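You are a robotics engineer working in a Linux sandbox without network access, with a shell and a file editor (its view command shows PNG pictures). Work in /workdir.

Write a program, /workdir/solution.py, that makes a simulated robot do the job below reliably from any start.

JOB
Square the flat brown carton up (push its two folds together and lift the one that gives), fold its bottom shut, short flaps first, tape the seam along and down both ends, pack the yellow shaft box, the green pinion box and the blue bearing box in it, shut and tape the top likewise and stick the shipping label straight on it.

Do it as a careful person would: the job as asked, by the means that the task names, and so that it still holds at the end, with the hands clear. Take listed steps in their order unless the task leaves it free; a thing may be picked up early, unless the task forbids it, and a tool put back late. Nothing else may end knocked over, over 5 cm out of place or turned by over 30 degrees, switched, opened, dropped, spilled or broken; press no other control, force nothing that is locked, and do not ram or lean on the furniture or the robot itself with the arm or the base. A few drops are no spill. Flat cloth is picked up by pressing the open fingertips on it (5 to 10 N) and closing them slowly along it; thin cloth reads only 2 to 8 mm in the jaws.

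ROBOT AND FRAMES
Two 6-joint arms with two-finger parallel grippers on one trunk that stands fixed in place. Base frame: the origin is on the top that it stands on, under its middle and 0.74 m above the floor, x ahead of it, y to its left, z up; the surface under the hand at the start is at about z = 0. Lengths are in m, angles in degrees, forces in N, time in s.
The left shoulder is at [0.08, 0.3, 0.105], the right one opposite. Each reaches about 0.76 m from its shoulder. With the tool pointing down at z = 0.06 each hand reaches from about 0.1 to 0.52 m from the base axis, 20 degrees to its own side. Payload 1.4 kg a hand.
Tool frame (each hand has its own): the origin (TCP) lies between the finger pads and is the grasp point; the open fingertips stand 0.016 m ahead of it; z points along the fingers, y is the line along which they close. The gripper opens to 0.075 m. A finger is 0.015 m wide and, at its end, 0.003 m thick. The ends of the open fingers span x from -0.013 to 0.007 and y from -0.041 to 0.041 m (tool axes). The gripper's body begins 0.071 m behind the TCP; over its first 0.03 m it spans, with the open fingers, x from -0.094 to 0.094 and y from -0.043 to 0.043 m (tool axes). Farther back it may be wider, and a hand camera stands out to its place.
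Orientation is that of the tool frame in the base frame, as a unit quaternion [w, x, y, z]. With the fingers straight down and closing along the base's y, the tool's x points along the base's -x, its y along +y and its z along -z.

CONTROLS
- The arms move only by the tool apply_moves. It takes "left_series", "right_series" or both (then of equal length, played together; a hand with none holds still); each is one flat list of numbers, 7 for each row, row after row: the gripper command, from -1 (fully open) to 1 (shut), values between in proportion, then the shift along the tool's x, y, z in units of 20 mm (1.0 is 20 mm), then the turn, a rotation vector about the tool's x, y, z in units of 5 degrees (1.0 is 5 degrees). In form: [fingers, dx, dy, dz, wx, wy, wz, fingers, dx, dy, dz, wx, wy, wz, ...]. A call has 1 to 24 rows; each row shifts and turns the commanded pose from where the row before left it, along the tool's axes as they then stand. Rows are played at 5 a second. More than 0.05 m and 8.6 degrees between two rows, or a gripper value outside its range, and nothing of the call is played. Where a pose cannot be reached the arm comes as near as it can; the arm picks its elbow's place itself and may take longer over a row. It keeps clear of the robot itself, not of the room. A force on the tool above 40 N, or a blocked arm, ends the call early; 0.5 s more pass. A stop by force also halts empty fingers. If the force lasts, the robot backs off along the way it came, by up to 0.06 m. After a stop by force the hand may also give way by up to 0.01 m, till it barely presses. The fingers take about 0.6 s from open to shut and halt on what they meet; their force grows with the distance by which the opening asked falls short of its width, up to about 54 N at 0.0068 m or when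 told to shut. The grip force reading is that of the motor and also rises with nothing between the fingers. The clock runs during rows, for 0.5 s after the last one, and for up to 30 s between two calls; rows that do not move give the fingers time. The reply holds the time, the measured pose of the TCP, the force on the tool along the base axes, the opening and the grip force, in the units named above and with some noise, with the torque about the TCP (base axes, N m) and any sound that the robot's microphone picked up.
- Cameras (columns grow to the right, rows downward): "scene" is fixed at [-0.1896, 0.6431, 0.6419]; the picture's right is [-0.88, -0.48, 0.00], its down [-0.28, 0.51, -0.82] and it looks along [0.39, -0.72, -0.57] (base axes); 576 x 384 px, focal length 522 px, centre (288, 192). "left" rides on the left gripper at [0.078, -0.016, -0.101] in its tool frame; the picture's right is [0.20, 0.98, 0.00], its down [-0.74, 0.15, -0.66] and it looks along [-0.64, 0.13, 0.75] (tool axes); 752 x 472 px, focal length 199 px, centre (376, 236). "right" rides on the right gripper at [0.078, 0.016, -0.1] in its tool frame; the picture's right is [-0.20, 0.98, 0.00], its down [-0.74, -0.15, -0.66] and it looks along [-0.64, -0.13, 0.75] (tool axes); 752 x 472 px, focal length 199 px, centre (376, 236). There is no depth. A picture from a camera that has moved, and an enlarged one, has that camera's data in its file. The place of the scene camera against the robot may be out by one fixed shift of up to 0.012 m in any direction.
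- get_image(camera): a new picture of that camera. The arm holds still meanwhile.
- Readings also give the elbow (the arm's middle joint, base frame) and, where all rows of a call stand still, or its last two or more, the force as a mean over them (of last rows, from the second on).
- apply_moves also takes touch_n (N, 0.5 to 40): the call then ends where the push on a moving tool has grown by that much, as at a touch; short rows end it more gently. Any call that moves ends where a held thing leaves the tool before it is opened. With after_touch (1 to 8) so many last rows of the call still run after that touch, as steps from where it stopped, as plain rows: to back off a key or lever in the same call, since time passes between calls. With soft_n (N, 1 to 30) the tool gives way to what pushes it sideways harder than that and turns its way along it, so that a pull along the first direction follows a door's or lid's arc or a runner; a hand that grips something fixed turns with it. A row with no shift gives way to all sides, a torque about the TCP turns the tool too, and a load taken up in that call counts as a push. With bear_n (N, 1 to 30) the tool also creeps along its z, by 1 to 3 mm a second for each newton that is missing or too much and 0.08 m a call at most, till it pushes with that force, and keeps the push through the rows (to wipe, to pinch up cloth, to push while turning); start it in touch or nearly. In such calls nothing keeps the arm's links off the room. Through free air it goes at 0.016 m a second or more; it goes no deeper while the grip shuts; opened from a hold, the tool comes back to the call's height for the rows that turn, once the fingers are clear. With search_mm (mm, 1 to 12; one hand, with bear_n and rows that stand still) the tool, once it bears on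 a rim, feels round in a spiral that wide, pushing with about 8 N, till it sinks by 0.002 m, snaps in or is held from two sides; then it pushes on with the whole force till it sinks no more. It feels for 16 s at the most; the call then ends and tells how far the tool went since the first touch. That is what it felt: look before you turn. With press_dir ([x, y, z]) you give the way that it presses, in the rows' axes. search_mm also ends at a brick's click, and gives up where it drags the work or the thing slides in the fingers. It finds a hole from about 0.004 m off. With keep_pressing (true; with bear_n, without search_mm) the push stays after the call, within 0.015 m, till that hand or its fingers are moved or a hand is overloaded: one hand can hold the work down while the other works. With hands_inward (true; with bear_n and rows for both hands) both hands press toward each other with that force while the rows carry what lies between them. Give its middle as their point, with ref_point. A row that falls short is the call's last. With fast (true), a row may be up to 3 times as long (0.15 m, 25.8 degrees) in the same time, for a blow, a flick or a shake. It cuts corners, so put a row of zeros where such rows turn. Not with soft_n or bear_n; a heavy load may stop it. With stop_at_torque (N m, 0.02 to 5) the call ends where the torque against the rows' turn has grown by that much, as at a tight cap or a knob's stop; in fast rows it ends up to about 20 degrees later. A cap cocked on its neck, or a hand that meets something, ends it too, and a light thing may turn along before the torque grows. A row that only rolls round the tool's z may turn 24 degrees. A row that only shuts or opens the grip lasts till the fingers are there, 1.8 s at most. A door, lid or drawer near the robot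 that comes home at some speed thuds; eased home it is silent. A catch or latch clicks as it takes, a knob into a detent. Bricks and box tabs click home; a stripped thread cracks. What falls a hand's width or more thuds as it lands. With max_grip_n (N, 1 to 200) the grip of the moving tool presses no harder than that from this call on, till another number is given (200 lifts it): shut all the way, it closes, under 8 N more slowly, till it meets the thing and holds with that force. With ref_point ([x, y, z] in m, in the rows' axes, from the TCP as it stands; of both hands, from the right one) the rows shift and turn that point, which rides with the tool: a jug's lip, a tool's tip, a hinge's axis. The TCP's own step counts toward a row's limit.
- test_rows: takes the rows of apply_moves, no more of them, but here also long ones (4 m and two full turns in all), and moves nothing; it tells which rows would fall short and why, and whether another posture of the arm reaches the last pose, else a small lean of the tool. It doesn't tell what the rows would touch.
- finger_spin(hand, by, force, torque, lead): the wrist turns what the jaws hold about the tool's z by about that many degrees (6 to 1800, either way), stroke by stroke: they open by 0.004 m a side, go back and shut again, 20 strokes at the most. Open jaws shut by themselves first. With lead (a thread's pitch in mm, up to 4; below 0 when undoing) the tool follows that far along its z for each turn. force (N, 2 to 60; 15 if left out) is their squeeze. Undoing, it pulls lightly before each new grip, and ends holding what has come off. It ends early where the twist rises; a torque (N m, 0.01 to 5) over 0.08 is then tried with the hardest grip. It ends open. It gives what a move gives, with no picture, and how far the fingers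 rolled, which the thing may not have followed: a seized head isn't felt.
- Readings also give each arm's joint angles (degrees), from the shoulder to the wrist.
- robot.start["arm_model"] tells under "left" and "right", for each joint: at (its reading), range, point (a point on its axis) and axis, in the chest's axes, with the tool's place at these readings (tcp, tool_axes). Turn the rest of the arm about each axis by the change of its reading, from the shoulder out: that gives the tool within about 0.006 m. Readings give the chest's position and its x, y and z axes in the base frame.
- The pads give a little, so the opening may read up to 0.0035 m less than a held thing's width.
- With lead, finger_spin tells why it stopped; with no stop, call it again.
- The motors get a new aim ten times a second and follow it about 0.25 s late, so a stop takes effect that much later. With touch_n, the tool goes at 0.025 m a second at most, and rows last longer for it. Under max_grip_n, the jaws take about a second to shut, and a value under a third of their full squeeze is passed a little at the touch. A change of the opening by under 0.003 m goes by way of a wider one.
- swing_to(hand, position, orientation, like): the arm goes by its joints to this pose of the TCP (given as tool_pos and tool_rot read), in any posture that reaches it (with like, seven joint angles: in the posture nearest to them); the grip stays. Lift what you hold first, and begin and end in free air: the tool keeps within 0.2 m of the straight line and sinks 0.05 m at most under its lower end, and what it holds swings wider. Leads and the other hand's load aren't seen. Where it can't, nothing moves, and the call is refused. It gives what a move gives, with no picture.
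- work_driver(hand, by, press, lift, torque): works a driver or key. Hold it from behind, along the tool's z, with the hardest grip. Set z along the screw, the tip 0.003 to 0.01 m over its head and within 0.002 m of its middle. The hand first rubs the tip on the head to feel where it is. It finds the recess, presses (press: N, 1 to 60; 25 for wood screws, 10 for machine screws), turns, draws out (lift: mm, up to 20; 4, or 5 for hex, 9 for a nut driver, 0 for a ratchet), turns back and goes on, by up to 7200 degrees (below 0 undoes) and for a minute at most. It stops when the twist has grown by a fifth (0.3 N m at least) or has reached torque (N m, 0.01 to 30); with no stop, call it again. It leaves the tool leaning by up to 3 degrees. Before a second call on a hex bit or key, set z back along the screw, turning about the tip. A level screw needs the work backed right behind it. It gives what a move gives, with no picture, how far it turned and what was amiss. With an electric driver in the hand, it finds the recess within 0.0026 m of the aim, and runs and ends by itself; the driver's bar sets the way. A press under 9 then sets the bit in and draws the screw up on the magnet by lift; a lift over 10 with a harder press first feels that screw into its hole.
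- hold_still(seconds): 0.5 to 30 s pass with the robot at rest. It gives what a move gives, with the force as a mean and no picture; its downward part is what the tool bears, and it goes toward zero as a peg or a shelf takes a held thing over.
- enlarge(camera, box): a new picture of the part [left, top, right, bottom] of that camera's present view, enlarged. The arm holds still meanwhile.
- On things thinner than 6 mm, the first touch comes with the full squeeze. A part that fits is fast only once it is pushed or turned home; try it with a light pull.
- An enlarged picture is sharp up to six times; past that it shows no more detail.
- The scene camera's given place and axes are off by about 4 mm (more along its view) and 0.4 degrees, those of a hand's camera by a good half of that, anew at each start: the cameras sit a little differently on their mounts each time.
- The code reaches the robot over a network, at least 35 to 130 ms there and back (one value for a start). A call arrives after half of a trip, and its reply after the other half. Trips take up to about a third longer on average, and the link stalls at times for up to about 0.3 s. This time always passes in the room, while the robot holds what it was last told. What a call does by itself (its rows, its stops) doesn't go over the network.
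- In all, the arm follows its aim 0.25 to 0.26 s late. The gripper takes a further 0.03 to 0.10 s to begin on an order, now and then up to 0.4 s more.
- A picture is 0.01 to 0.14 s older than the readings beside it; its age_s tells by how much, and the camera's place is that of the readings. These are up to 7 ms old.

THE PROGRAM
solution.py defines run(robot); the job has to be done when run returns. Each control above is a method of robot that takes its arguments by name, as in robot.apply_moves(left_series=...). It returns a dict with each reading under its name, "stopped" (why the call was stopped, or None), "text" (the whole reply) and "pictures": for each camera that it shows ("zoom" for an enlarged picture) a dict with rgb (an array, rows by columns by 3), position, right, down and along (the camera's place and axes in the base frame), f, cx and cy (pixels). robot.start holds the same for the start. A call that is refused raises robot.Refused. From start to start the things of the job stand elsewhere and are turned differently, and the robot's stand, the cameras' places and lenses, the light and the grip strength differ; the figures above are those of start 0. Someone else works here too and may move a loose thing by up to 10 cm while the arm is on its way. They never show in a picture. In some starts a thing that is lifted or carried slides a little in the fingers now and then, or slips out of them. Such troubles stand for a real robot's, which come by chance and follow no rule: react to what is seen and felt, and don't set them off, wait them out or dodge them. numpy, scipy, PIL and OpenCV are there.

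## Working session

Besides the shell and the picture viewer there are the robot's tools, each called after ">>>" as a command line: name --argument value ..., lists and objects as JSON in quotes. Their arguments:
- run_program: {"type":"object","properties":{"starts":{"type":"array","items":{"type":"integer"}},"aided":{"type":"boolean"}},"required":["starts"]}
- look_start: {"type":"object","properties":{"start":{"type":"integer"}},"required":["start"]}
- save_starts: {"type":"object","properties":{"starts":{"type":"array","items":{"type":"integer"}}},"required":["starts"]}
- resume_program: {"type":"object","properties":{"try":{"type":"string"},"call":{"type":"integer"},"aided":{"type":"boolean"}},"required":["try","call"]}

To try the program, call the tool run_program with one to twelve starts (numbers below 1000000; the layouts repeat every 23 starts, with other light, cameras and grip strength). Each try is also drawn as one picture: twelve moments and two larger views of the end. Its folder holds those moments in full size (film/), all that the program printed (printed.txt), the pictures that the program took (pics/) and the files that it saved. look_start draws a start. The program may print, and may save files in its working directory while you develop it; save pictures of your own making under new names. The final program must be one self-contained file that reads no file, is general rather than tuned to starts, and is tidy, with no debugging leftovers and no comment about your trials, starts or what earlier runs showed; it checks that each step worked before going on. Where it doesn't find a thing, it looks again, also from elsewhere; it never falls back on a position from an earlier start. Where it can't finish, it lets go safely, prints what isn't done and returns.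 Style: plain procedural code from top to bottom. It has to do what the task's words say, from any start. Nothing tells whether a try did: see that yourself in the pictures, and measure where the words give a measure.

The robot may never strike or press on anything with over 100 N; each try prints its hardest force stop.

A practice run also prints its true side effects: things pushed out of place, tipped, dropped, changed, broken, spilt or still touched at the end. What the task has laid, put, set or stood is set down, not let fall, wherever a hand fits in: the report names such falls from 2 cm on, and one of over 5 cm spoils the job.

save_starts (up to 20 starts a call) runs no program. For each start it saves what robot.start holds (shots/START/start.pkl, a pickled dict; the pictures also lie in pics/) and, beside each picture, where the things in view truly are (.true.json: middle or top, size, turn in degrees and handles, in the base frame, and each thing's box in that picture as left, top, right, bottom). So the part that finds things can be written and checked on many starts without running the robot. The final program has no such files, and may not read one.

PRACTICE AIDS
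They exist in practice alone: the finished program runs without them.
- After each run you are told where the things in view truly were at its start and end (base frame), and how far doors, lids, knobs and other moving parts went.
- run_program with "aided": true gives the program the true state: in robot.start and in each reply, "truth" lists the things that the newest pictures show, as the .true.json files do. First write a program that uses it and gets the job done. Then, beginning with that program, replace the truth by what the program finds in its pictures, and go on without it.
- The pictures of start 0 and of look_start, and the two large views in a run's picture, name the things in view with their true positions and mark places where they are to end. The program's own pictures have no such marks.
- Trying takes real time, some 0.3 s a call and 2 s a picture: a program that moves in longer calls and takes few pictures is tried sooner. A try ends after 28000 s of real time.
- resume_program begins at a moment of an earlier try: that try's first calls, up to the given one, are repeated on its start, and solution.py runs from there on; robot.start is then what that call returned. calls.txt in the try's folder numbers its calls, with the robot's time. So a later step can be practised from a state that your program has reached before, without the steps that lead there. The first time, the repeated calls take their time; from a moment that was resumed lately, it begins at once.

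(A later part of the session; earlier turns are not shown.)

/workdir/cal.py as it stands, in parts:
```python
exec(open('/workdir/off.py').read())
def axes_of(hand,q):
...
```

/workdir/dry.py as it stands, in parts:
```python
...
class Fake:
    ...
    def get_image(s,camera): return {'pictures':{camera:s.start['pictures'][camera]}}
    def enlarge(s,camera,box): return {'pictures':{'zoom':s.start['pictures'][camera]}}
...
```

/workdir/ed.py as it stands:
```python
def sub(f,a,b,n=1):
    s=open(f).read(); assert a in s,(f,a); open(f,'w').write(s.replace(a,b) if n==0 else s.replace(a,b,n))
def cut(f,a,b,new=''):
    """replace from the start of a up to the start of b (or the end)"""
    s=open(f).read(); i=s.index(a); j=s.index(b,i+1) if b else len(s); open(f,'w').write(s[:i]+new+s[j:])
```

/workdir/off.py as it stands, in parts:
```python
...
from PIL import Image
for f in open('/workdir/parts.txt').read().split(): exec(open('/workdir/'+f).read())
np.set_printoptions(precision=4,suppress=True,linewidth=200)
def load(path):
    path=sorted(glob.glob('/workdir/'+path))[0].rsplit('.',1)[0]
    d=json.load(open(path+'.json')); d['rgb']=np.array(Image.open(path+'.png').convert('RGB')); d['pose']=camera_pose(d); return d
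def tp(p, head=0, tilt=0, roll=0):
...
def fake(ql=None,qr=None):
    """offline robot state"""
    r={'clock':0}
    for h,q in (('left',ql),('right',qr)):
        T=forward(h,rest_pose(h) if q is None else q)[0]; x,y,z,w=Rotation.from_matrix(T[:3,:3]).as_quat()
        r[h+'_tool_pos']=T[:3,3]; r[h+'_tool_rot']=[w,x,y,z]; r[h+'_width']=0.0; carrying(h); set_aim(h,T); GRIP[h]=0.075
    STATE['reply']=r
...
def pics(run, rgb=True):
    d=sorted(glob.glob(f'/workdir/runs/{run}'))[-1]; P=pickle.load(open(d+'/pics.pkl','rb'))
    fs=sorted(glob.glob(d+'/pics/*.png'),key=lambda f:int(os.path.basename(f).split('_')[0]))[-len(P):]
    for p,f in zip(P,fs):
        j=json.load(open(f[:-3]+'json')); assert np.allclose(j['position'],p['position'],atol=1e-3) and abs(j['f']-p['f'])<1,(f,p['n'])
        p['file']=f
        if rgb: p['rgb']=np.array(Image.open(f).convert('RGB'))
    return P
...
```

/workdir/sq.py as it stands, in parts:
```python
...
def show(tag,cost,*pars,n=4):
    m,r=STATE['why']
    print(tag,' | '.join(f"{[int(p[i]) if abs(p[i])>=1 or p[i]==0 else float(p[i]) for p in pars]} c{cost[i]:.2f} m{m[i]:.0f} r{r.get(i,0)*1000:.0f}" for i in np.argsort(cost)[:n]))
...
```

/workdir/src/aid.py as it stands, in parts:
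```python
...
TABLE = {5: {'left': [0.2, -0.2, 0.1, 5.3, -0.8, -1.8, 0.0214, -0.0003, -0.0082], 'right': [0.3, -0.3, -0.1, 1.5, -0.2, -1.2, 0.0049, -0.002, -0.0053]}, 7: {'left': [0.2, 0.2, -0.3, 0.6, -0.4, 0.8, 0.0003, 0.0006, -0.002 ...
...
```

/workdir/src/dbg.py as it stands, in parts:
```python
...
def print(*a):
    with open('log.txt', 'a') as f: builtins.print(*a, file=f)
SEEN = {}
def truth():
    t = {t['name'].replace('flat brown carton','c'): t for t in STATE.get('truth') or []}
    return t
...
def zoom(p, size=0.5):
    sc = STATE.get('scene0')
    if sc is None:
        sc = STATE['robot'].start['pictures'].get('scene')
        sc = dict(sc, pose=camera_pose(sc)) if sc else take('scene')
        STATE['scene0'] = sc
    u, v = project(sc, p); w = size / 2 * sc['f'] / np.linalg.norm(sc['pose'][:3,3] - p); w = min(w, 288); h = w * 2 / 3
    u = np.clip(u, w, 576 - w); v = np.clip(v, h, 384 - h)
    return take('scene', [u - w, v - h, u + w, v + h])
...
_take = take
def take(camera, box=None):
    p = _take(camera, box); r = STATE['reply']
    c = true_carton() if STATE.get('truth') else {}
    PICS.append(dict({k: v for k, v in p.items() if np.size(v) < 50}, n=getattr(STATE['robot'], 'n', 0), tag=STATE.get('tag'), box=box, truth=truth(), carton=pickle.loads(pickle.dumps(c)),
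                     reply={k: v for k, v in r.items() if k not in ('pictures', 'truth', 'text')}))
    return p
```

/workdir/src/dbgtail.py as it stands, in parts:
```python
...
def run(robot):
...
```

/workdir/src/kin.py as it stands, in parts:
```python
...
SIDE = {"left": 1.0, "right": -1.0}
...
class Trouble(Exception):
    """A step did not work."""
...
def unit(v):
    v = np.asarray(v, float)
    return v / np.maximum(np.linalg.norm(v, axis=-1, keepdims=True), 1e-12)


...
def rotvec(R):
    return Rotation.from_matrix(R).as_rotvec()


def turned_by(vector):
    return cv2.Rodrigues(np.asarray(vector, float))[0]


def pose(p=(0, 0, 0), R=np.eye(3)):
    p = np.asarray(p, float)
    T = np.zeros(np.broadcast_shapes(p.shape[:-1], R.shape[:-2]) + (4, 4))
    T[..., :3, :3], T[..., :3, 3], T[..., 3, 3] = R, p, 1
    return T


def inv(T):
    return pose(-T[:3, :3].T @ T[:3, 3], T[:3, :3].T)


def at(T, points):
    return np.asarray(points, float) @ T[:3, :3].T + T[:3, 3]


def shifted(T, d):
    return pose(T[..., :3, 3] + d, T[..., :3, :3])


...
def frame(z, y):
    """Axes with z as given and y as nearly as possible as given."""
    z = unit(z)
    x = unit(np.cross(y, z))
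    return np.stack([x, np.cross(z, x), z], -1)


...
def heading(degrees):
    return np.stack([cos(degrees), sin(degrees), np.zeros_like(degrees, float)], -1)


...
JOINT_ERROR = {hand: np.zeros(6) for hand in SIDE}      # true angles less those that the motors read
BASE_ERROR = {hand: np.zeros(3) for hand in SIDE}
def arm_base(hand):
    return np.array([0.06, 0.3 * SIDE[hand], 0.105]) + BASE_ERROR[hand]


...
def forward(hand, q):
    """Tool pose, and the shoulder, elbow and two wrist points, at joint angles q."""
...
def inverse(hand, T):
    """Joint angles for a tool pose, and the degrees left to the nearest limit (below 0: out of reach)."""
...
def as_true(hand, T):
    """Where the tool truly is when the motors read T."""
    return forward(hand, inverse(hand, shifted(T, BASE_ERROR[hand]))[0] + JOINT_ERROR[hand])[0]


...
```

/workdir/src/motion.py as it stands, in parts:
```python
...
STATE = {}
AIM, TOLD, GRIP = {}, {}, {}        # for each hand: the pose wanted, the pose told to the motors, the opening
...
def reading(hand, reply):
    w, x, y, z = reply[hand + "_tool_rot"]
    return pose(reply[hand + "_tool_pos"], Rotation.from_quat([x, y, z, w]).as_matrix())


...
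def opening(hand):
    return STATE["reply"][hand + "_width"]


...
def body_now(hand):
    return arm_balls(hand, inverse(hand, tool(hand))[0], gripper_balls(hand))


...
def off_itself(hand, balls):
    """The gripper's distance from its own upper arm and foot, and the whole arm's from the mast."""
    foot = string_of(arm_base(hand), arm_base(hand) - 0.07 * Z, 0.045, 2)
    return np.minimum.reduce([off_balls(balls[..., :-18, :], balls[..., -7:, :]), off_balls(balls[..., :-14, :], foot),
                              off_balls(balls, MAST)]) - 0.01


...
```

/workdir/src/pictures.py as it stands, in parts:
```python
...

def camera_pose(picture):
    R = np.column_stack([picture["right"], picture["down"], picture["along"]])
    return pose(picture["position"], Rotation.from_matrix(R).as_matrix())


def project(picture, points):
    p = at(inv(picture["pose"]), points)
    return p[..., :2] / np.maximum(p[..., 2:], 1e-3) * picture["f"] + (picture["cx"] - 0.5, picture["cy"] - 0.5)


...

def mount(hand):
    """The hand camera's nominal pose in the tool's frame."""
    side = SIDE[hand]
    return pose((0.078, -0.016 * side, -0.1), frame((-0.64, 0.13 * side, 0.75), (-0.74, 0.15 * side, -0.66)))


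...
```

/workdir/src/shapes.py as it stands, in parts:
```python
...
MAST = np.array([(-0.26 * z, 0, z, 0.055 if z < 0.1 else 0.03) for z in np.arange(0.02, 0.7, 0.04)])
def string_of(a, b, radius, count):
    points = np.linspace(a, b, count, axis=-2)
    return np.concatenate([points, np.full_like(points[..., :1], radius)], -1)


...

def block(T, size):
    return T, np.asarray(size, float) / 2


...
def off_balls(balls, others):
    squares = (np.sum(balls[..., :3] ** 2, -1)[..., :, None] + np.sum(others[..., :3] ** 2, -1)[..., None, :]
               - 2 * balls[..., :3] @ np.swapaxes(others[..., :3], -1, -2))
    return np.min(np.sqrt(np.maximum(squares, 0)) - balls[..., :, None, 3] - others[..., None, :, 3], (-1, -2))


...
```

View /workdir/v/a.png

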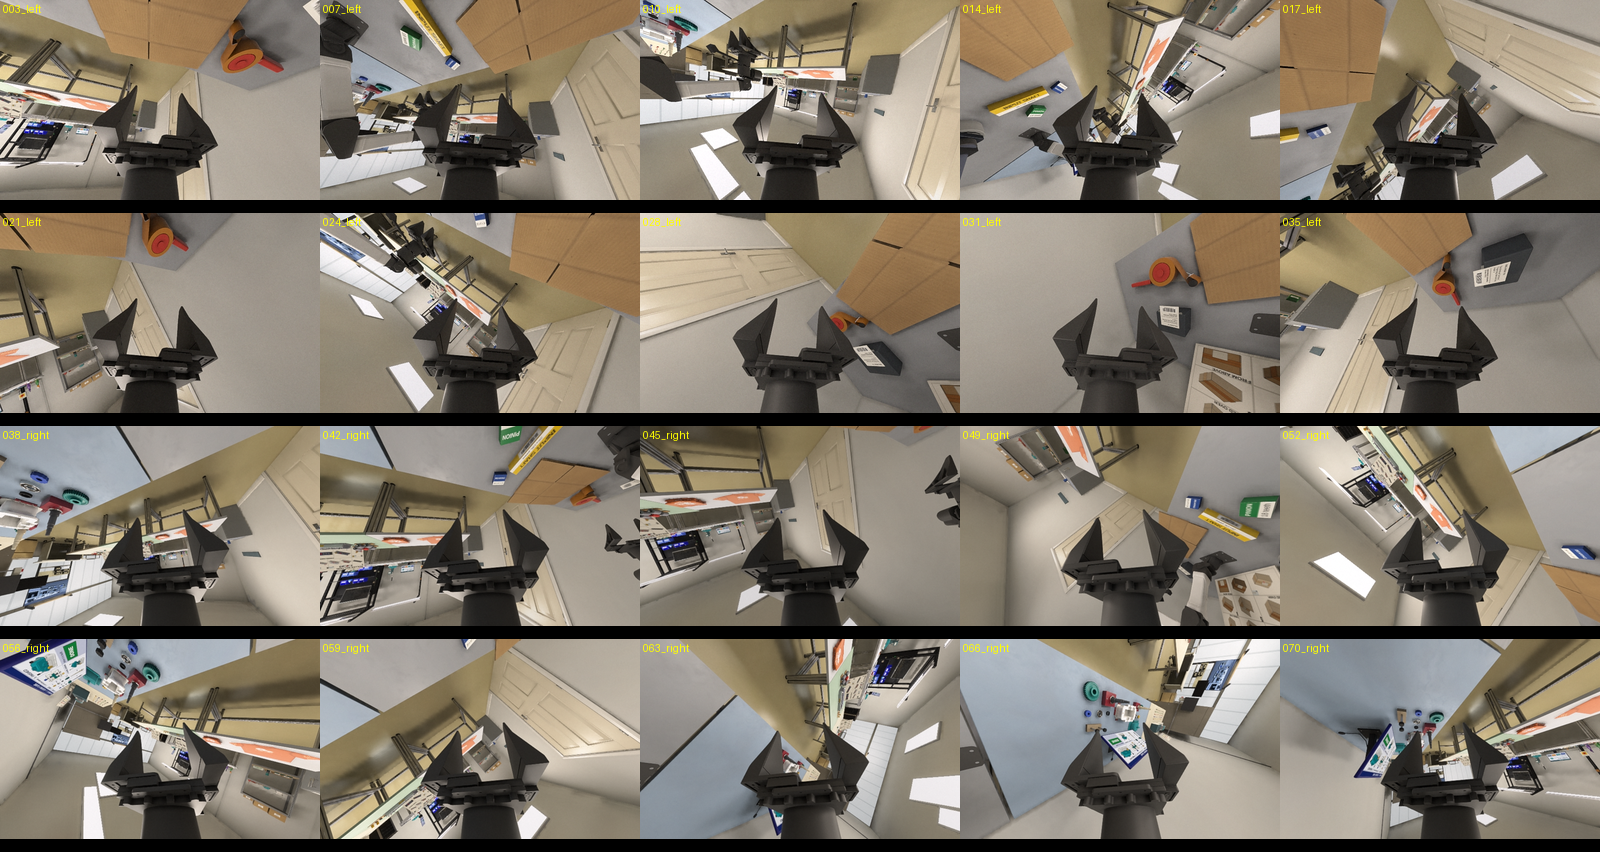

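```bash
cd /workdir && cat > src/calibrate.py <<'E'


# ---------------------------------------------------------------- finding the arms' own errors
# The motors read a few degrees off. Marks in the room that show in two pictures from one hand
# tell how its camera has truly moved, and thereby these errors.

JOINT_DOUBT = np.array([0.25, 0.25, 0.25, 3.0, 1.3, 1.6])


def landmarks(picture):
    """Directions and descriptors of marks, found where the wide picture is redrawn true to angles."""
    u, v = np.meshgrid(np.arange(-420, 420) / 700, np.arange(-340, 340) / 700)
    depth = np.maximum(1 - u * u - v * v, 0.01) / 2 / picture["f"]
    columns, rows = np.float32(u / depth + picture["cx"] - 0.5), np.float32(v / depth + picture["cy"] - 0.5)
    grey = cv2.remap(cv2.cvtColor(picture["rgb"], cv2.COLOR_RGB2GRAY), columns, rows, cv2.INTER_CUBIC)
    usable = cv2.erode(cv2.remap(np.uint8(~picture["robot"]), columns, rows, cv2.INTER_NEAREST), np.ones((9, 9)))
    points, descriptors = cv2.SIFT_create(1500, contrastThreshold=0.015).detectAndCompute(grey, usable)
    uv = (np.reshape([p.pt for p in points], (-1, 2)) - (420.25, 340.25)) / 700
    return unit(np.column_stack([2 * uv, 1 - np.sum(uv ** 2, 1)])), descriptors


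def shared_marks(pictures):
    """For marks that show in two pictures: the numbers of these, and the directions in either."""
    marks, found = [landmarks(p) for p in pictures], []
    for i, j in zip(*np.triu_indices(len(pictures), 1)):
        if min(len(marks[i][0]), len(marks[j][0])) > 5:
            pairs = cv2.BFMatcher().knnMatch(marks[i][1], marks[j][1], k=2)
            found += [(i, j, marks[i][0][a.queryIdx], marks[j][0][a.trainIdx]) for a, b in pairs if a.distance < 0.72 * b.distance]
    if len(found) < 150:
        raise Trouble("the hand cameras see too little of the room")
    return [np.array(column) for column in zip(*found)]


def set_errors(hand, errors):
    """The motors' zero is such that the tool's place is read rightly in the posture in which the robot starts."""
    JOINT_ERROR[hand], BASE_ERROR[hand] = errors, np.zeros(3)
    start = reading(hand, STATE["robot"].start)
    BASE_ERROR[hand] = start[:3, 3] - as_true(hand, start)[:3, 3] - (0.001, 0, 0.002)


def solve_errors(pictures):
    i, j, first, second = shared_marks(pictures)

    def misses(x):
        for hand, part in zip(SIDE, x.reshape(2, -1)):
            set_errors(hand, part[:6] * JOINT_DOUBT)
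            CAMERA_ERROR[hand] = pose(0.002 * part[6:9], turned_by(0.004 * part[9:]))
        eyes = np.array([camera_pose(p) for p in pictures])
        across = unit(eyes[i, :3, 3] - eyes[j, :3, 3])
        a, b = np.einsum("nij,nj->ni", eyes[i, :3, :3], first), np.einsum("nij,nj->ni", eyes[j, :3, :3], second)
        return np.sum(np.cross(a, b) * across, 1) / np.sqrt(2.001 - np.sum(a * across, 1) ** 2 - np.sum(b * across, 1) ** 2)

    x = np.zeros(24)
    for scale in (0.04, 0.015, 0.006, 0.003, 0.002):
        weights = 0.5 / scale / (1 + (misses(x) / scale) ** 2)
        x = least_squares(lambda x: np.concatenate([weights * misses(x), x]), x, max_nfev=4, method="lm" if 0 else "trf", x_scale=10.0).x
    print("   calibration", len(i), np.mean(np.abs(misses(x)) < 0.003).round(2), np.median(np.abs(misses(x))).round(5), *[JOINT_ERROR[h].round(1) for h in SIDE])  # DBG
    if np.median(np.abs(misses(x))) > 0.004:
        raise Trouble("the pictures of the room don't agree")
E
python3 - <<'E'
exec(open('/workdir/ed.py').read())
f='/workdir/src/pictures.py'
cut(f,'def camera_pose','def project','''CAMERA_ERROR = {camera: pose() for camera in ("left", "right", "scene")}


def camera_pose(picture):
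    """Where the camera truly was, as far as that is known by now."""
    camera, R = picture["camera"], np.column_stack([picture["right"], picture["down"], picture["along"]])
    given = pose(picture["position"], Rotation.from_matrix(R).as_matrix()) @ CAMERA_ERROR[camera]
    return as_true(camera, picture["tool"]) @ inv(picture["tool"]) @ given if camera in SIDE else given


''')
cut(f,'def take(','def mount','''def covered(picture, balls):
    """The pixels on which some balls show."""
    mask = np.zeros(picture["rgb"].shape[:2], np.uint8)
    balls = balls[at(inv(picture["pose"]), balls[:, :3])[:, 2] > 1.2 * balls[:, 3]]
    rims = frame(balls[:, :3] - picture["pose"][:3, 3], picture["pose"][:3, 1]) @ heading(np.arange(0, 360, 30)).T
    for ball, rim in zip(balls, rims):
        cv2.fillConvexPoly(mask, np.int32(np.clip(project(picture, ball[:3] + ball[3] * rim.T), -9000, 9000)), 1)
    return mask > 0


def take(camera, box=None):
    """A new picture, with the camera's true pose and the pixels that the robot itself may hide."""
    robot = STATE["robot"]
    if box is None:
        reply = robot.get_image(camera=camera)
    else:
        reply = robot.enlarge(camera=camera, box=[int(round(v)) for v in box])
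    if "truth" in reply: STATE["truth"] = reply["truth"]; SEEN.update(truth())  # DBG
    return prepared(dict(reply["pictures"][camera if box is None else "zoom"], camera=camera))


def prepared(picture):
    camera = picture["camera"]
    picture["tool"] = reading(camera, STATE["reply"]) if camera in SIDE else None
    picture["pose"] = camera_pose(picture)
    parts = [body_now(hand) + (0, 0, 0, 0.005 if hand == camera else 0.012) for hand in SIDE]
    picture["robot"] = covered(picture, np.vstack(parts + [foot_balls(hand) for hand in SIDE] + [MAST]))
    return picture


''')
f='/workdir/src/motion.py'
sub(f,'''    foot = string_of(arm_base(hand), arm_base(hand) - 0.07 * Z, 0.045, 2)
''','')
sub(f,'off_balls(balls[..., :-14, :], foot)','off_balls(balls[..., :-14, :], foot_balls(hand))')
sub('/workdir/src/shapes.py','def block(T','''def foot_balls(hand):
    return string_of(arm_base(hand), arm_base(hand) - 0.07 * Z, 0.045, 2)


def block(T''')
sub('/workdir/parts.txt','src/pictures.py','src/pictures.py src/calibrate.py')
sub('/workdir/src/dbg.py',"dict(sc, pose=camera_pose(sc))","dict(sc, pose=camera_pose(dict(sc,camera='scene')))")
sub('/workdir/off.py',"d['pose']=camera_pose(d)","d['pose']=camera_pose(dict(d,camera='scene'))")
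E
cat >> off.py <<'E'
class Rb: pass
def session(run):
    """pictures of a run, prepared with no errors known"""
    s=int(run.split('start')[1]); fake(); r=Rb(); r.start=pickle.load(open(f'/workdir/shots/{s%23}/start.pkl','rb')); STATE['robot']=r
    for h in SIDE: JOINT_ERROR[h]=np.zeros(6); BASE_ERROR[h]=np.zeros(3)
    for c in CAMERA_ERROR: CAMERA_ERROR[c]=pose()
    P=pics(run); again(P); return P
def again(P):
    for p in P:
        STATE['reply']=p['reply']
        for h in SIDE: GRIP[h]=opening(h)
        prepared(p)
E
cat > /tmp/c1.py <<'E'
exec(open('/workdir/off.py').read())
import time
for s in (5,7,11,12,14,0,2,4,13,19):
    P=session(f'058_start{s}'); print(s, *([np.array(TABLE[s][h][:6]) for h in SIDE] if s in TABLE else []))
    for sel in (range(10),(0,1,2,4,6),(0,1,3,7,9)):
        t=time.time(); solve_errors([P[k+o] for o in (0,10) for k in sel])
    print('   ',round(time.time()-t,1),[(CAMERA_ERROR[h][:3,3]*1000).round(1) for h in SIDE],[np.degrees(rotvec(CAMERA_ERROR[h][:3,:3])).round(2) for h in SIDE])
E
python3 /tmp/c1.py
```

```text
5 [ 0.2 -0.2  0.1  5.3 -0.8 -1.8] [ 0.3 -0.3 -0.1  1.5 -0.2 -1.2]
   calibration 10784 0.46 0.00382 [-0.2  0.2  0.   5.6 -0.8 -1.1] [-0.3  0.3  0.2  1.9 -0.  -2.2]
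   calibration 3570 0.57 0.00214 [-0.1  0.1  0.   5.7 -0.7 -1.1] [-0.   0.2  0.1  1.9 -0.3 -2.4]
   calibration 2493 0.47 0.00416 [-0.1  0.  -0.   5.9 -0.4 -0.7] [-0.2  0.1  0.1  2.1  0.3 -2. ]Traceback (most recent call last):
  File "/tmp/c1.py", line 6, in <module>
    t=time.time(); solve_errors([P[k+o] for o in (0,10) for k in sel])
                   ~~~~~~~~~~~~^^^^^^^^^^^^^^^^^^^^^^^^^^^^^^^^^^^^^^^
  File "<string>", line 59, in solve_errors
Trouble: the pictures of the room don't agree
```

```bash
cd /workdir && cat > /tmp/c2.py <<'E'
exec(open('/workdir/off.py').read())
import time
def shared(pictures):
    marks, found = [landmarks(p) for p in pictures], []
    for i, j in zip(*np.triu_indices(len(pictures), 1)):
        A,B=unit(np.sqrt(marks[i][1])).astype(np.float32),unit(np.sqrt(marks[j][1])).astype(np.float32)
        D=2-2*A@B.T; k=D.argmin(1); two=np.partition(D,1,axis=1)[:,:2]
        ok=(two[:,0]<0.55*two[:,1])&(D.argmin(0)[k]==np.arange(len(k)))&(two[:,0]<0.1)
        if ok.sum()>=20: found+=[(i,j,marks[i][0][a],marks[j][0][k[a]]) for a in np.flatnonzero(ok)]
    return [np.array(c) for c in zip(*found)]
def solve(pictures,M,lens=0,sel=None,w0=0.3):
    i,j,first,second=M
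    if sel is not None:
        ok=np.isin(i%10,sel)&np.isin(j%10,sel); i,j,first,second=[m[ok] for m in M]
    def und(v,l):
        xy=v[:,:2]/v[:,2:]; xy=xy*(1+0.01*l[:,:1]+0.003*l[:,1:2]*np.sum(xy**2,1,keepdims=True))+0.005*l[:,2:]; return unit(np.column_stack([xy,np.ones(len(v))]))
    def misses(x):
        X2=x.reshape(2,-1)
        for hand, part in zip(SIDE, X2):
            set_errors(hand, part[:6] * JOINT_DOUBT)
            CAMERA_ERROR[hand] = pose(0.002 * part[6:9], turned_by(0.004 * part[9:12]))
        eyes = np.array([camera_pose(p) for p in pictures]); across = unit(eyes[i, :3, 3] - eyes[j, :3, 3])
        a, b = np.einsum("nij,nj->ni", eyes[i, :3, :3], und(first,lens*X2[i//10,12:])), np.einsum("nij,nj->ni", eyes[j, :3, :3], und(second,lens*X2[j//10,12:]))
        return np.sum(np.cross(a, b) * across, 1) / np.sqrt(2.001 - np.sum(a * across, 1) ** 2 - np.sum(b * across, 1) ** 2)
    x=np.zeros(32)
    for scale in (0.04, 0.015, 0.006, 0.003, 0.002,0.002):
        m=misses(x); w=w0/scale/(1+(m/scale)**2)
        J=np.array([(misses(x+0.01*e)-m)*100*w for e in np.eye(32)]).T
        x=x-np.linalg.solve(J.T@J+np.eye(32),J.T@(w*m)+x)
    m=np.abs(misses(x)); sd=np.sqrt(np.diag(np.linalg.inv(J.T@J+np.eye(32))))
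    f=lambda e:np.array([e[0],e[1:4].sum(),e[4],e[5]]).round(1)
    print('  ',len(i),np.mean(m<0.003).round(2),np.median(m).round(5),*[f(JOINT_ERROR[h]) for h in SIDE],x.reshape(2,-1)[:,12:].ravel().round(2) if lens else np.abs(x).max().round(1))
    return f
for s in (5,7,11,12,14,0,2):
    P=session(f'058_start{s}')[:20]; M=shared(P); print(s)
    solve(P,M); solve(P,M,1); solve(P,M,0,(0,1,2,4,6)); f=solve(P,M,0,(0,1,3,7,9))
    if s in TABLE: print('   truth            ',*[f(np.array(TABLE[s][h])) for h in SIDE])
E
time python3 /tmp/c2.py
```

```text
5
   4866 0.75 0.00156 [-0.2  5.8 -0.8 -1.1] [-0.2  2.4 -0.1 -2.3] 1.9
   4866 0.77 0.00131 [-0.1  5.8 -0.8 -1.2] [-0.2  2.4 -0.  -2.3] [ 0.48  0.33  0.4  -0.04  0.52  0.16  0.28  0.5 ]
   1987 0.78 0.00116 [-0.1  5.7 -0.8 -1.1] [-0.   2.1 -0.4 -2.4] 1.9
   1077 0.75 0.00104 [-0.   5.8 -0.3 -0.7] [-0.1  2.2  0.4 -1.9] 1.9
   truth             [ 0.2  5.2 -0.8 -1.8] [ 0.3  1.1 -0.2 -1.2]
7
   4676 0.7 0.00158 [ 0.2  1.2 -0.8  1.1] [-0.1 -1.3  1.4  1.1] 1.1
   4676 0.72 0.00152 [ 0.3  1.2 -0.8  1.1] [-0.2 -1.3  1.5  1.1] [ 0.11 -0.34  0.49 -0.26  0.3  -0.36  0.39 -0.05]
   1744 0.72 0.0014 [-0.   1.2 -0.9  1.1] [ 0.  -1.4  1.2  1. ] 1.1
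   1026 0.72 0.00132 [ 0.1  1.2 -0.6  1.3] [-0.  -1.3  1.5  1. ] 1.2
   truth             [ 0.2  0.5 -0.4  0.8] [-0.4 -1.8  1.8  0.2]
11
   4581 0.76 0.00139 [ 0.   0.5 -1.   1.7] [-0.2  2.5  1.   0.2] 1.2
   4581 0.78 0.00127 [ 0.1  0.5 -1.   1.6] [-0.2  2.5  1.   0.2] [ 0.23 -0.61  0.76  0.17  0.33 -0.09  0.26  0.05]
   1959 0.76 0.00121 [ 0.   0.5 -1.   1.8] [0.  2.3 0.8 0.2] 1.1
   1019 0.79 0.00099 [-0.   0.6 -0.8  1.8] [-0.1  2.6  1.1  0.1] 1.1
   truth             [ 0.1  0.  -0.8  1.6] [-0.1  2.1  1.1 -0.3]
12
   4005 0.68 0.00163 [ 0.1  2.5 -1.2  1.6] [ 0.1 -2.3 -1.4  1.5] 1.9
   4005 0.68 0.00153 [ 0.1  2.5 -1.2  1.6] [ 0.1 -2.3 -1.4  1.5] [ 0.1  -0.47  0.41  0.54  0.52  0.17 -0.32  1.03]
   2019 0.73 0.00116 [ 0.1  2.1 -1.3  1.7] [ 0.1 -2.6 -1.2  1.7] 2.2
   837 0.7 0.00114 [-0.   2.  -0.6  1.7] [ 0.  -2.6 -1.6  1.4] 1.2
   truth             [ 0.2  2.  -0.3  1.8] [-0.  -2.5 -1.   0.8]
14
   3385 0.69 0.00175 [ 0.1  3.6  0.1 -0.5] [-0.1  3.2  1.7  2.7] 1.7
   3385 0.71 0.00172 [ 0.1  3.5  0.1 -0.6] [-0.1  3.2  1.7  2.7] [ 0.09 -0.11  0.37 -0.05  0.3  -0.04  0.02 -0.15]
   1166 0.72 0.00156 [ 0.   3.4  0.  -0.6] [-0.   2.9  1.4  2.7] 1.7
   714 0.63 0.00165 [-0.   3.5  0.3 -0.3] [0.  3.3 1.1 1.5] 1.1
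   truth             [-0.4  2.5  0.8 -0.1] [-0.3  2.1  1.7  1.9]
0
   2138 0.66 0.00148 [ 0.1 -3.4 -0.5  3.4] [ 0.1 -0.9 -1.4  2.7] 2.5
   2138 0.67 0.00132 [ 0.1 -3.4 -0.4  3.5] [ 0.1 -0.9 -1.3  2.7] [ 0.29 -0.07 -0.28 -0.04  1.05  0.28 -0.25  0.47]
   1550 0.67 0.00186 [ 0.  -3.3 -0.4  3.4] [ 0.1 -1.  -1.2  2.7] 2.1
   335 0.15 0.01097 [ 0.  -1.7  0.  -0. ] [ 0.   0.3 -1.3  1.9] 1.2
2
   3725 0.71 0.00132 [ 0.  -0.4 -1.2 -0.3] [ 0.  -3.  -0.9  0.3] 2.1
   3725 0.72 0.00122 [ 0.  -0.4 -1.2 -0.3] [-0.  -3.  -0.9  0.3] [ 0.63  0.16  0.06  0.67  0.88 -0.19 -0.14  0.83]
   2494 0.73 0.00112 [-0.  -0.4 -1.3 -0.3] [ 0.  -3.2 -0.8  0.3] 1.7
   659 0.67 0.00129 [ 0.   0.  -0.7  0.1] [-0.  -2.9 -0.9  0.4] 1.0
real	1m14.681s
user	1m20.140s
sys	0m3.738s
```

```bash
cd /workdir && cat > /tmp/c3.py <<'E'
src=open('/tmp/c2.py').read().split('for s in (5,7')[0]; exec(src)
def tau(hand,q):
    T,(sh_, el, wr, ce) = forward(hand, q); across = heading(q[0] + 90)
    ax=np.array([Z, across, across, across, unit(np.cross(ce - wr, across)), -T[:3, 2]]); pt=np.array([arm_base(hand), sh_, el, wr, ce, ce])
    masses=[((pt[1]+pt[2])/2,1.0,1),((pt[2]+pt[3])/2,0.9,2),(pt[4],0.8,3),(at(T,(-0.04,0,-0.11)),0.8,5)]
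    return sum(m*9.81*(np.cross(ax,c-pt)@-Z)*(np.arange(6)<=last) for c,m,last in masses)
C=np.zeros(6)
def as_true(hand,T):
    q=inverse(hand, shifted(T, BASE_ERROR[hand]))[0]; return forward(hand,q+JOINT_ERROR[hand]+C*tau(hand,q))[0]
import builtins
def print(*a): pass
DATA={}
for s in (5,7,11,12,14):
    P=session(f'058_start{s}')[:20]; M=shared(P); k=np.random.default_rng(0).permutation(len(M[0]))[:2000]
    for p in P: del p['rgb'],p['robot']
    DATA[s]=P,[m[k] for m in M],STATE['robot'],pickle.load(open(f'runs/036_start{s}/cal.pkl','rb'))
for c in ((0,0,0,0,0,0),(0,0,0,0.4,0.4,0),(0,0,0,0.8,0.8,0),(0,0.04,0.04,0,0,0),(0,0.04,0.04,0.3,0.3,0)):
    C[:]=c; E=[]; dd=[]
    for s,(P,M,r,D) in DATA.items():
        STATE['robot']=r; f=solve(P,M)
        for h in SIDE:
            d=[x for x in D if x[0]==h]; T=np.array([as_true(h,x[2]) for x in d]); e=np.array([x[4]['centre'] for x in d])-T[:,:3,3]
            A=np.concatenate([T[:,:3,:3],np.broadcast_to(np.eye(3),(len(d),3,3))],2).reshape(-1,6); x=np.linalg.lstsq(A,e.ravel(),rcond=None)[0]
            E.append([*x,np.std(A@x-e.ravel())]); dd.append(f(JOINT_ERROR[h])-f(np.array(TABLE[s][h])))
    E=np.array(E)*1000; builtins.print(c,'shift mean',E[:,3:6].mean(0).round(1),'sd',E[:,3:6].std(0).round(1),'rms',E[:,6].mean().round(2),np.mean(dd,0).round(2),np.std(dd,0).round(2))
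builtins.print(E.round(1))
E
time python3 /tmp/c3.py
```

```text
(0, 0, 0, 0, 0, 0) shift mean [-2.1 -0.5  1.5] sd [1.2 1.3 1. ] rms 2.51 [ 0.03  0.67 -0.3   0.21] [0.24 0.36 0.31 0.6 ]
(0, 0, 0, 0.4, 0.4, 0) shift mean [-0.9 -0.4  1.8] sd [1.2 1.3 0.9] rms 2.4 [ 0.02  0.27 -0.25  0.27] [0.24 0.36 0.29 0.61]
(0, 0, 0, 0.8, 0.8, 0) shift mean [ 0.4 -0.2  2.1] sd [1.3 1.3 0.7] rms 2.38 [ 0.04 -0.12 -0.16  0.29] [0.25 0.32 0.28 0.6 ]
(0, 0.04, 0.04, 0, 0, 0) shift mean [-1.9 -0.6  0.7] sd [1.2 1.3 0.8] rms 2.49 [ 0.02  0.39 -0.3   0.22] [0.24 0.36 0.32 0.61]
(0, 0.04, 0.04, 0.3, 0.3, 0) shift mean [-1.  -0.5  0.9] sd [1.3 1.3 0.8] rms 2.41 [ 0.02  0.09 -0.26  0.26] [0.24 0.35 0.31 0.63]
[[  8.1   0.1  10.1  -0.6   1.    2.4   1.4]
 [ -1.2  -0.3   6.9  -1.5  -0.4   1.5   1.7]
 [ -3.    1.3   8.9  -1.3  -2.1   1.2   1.8]
 [ -1.2  -0.1  10.5   0.3   1.3  -0.3   1.7]
 [ -3.8   0.5  11.4  -0.1  -1.5   0.1   1.8]
 [  0.7   0.2  14.9   0.2  -0.3   1.2   3. ]
 [  7.   -0.1   8.2   0.1  -1.4   0.3   1.9]
 [-26.2   1.2  15.6  -3.8  -2.5   0.4   4.7]
 [  2.    1.1  10.6  -2.5   0.1   0.6   3.5]
 [  1.   -0.3  18.   -0.6   0.9   1.6   2.7]]
real	1m34.054s
user	1m39.880s
sys	0m1.880s
```

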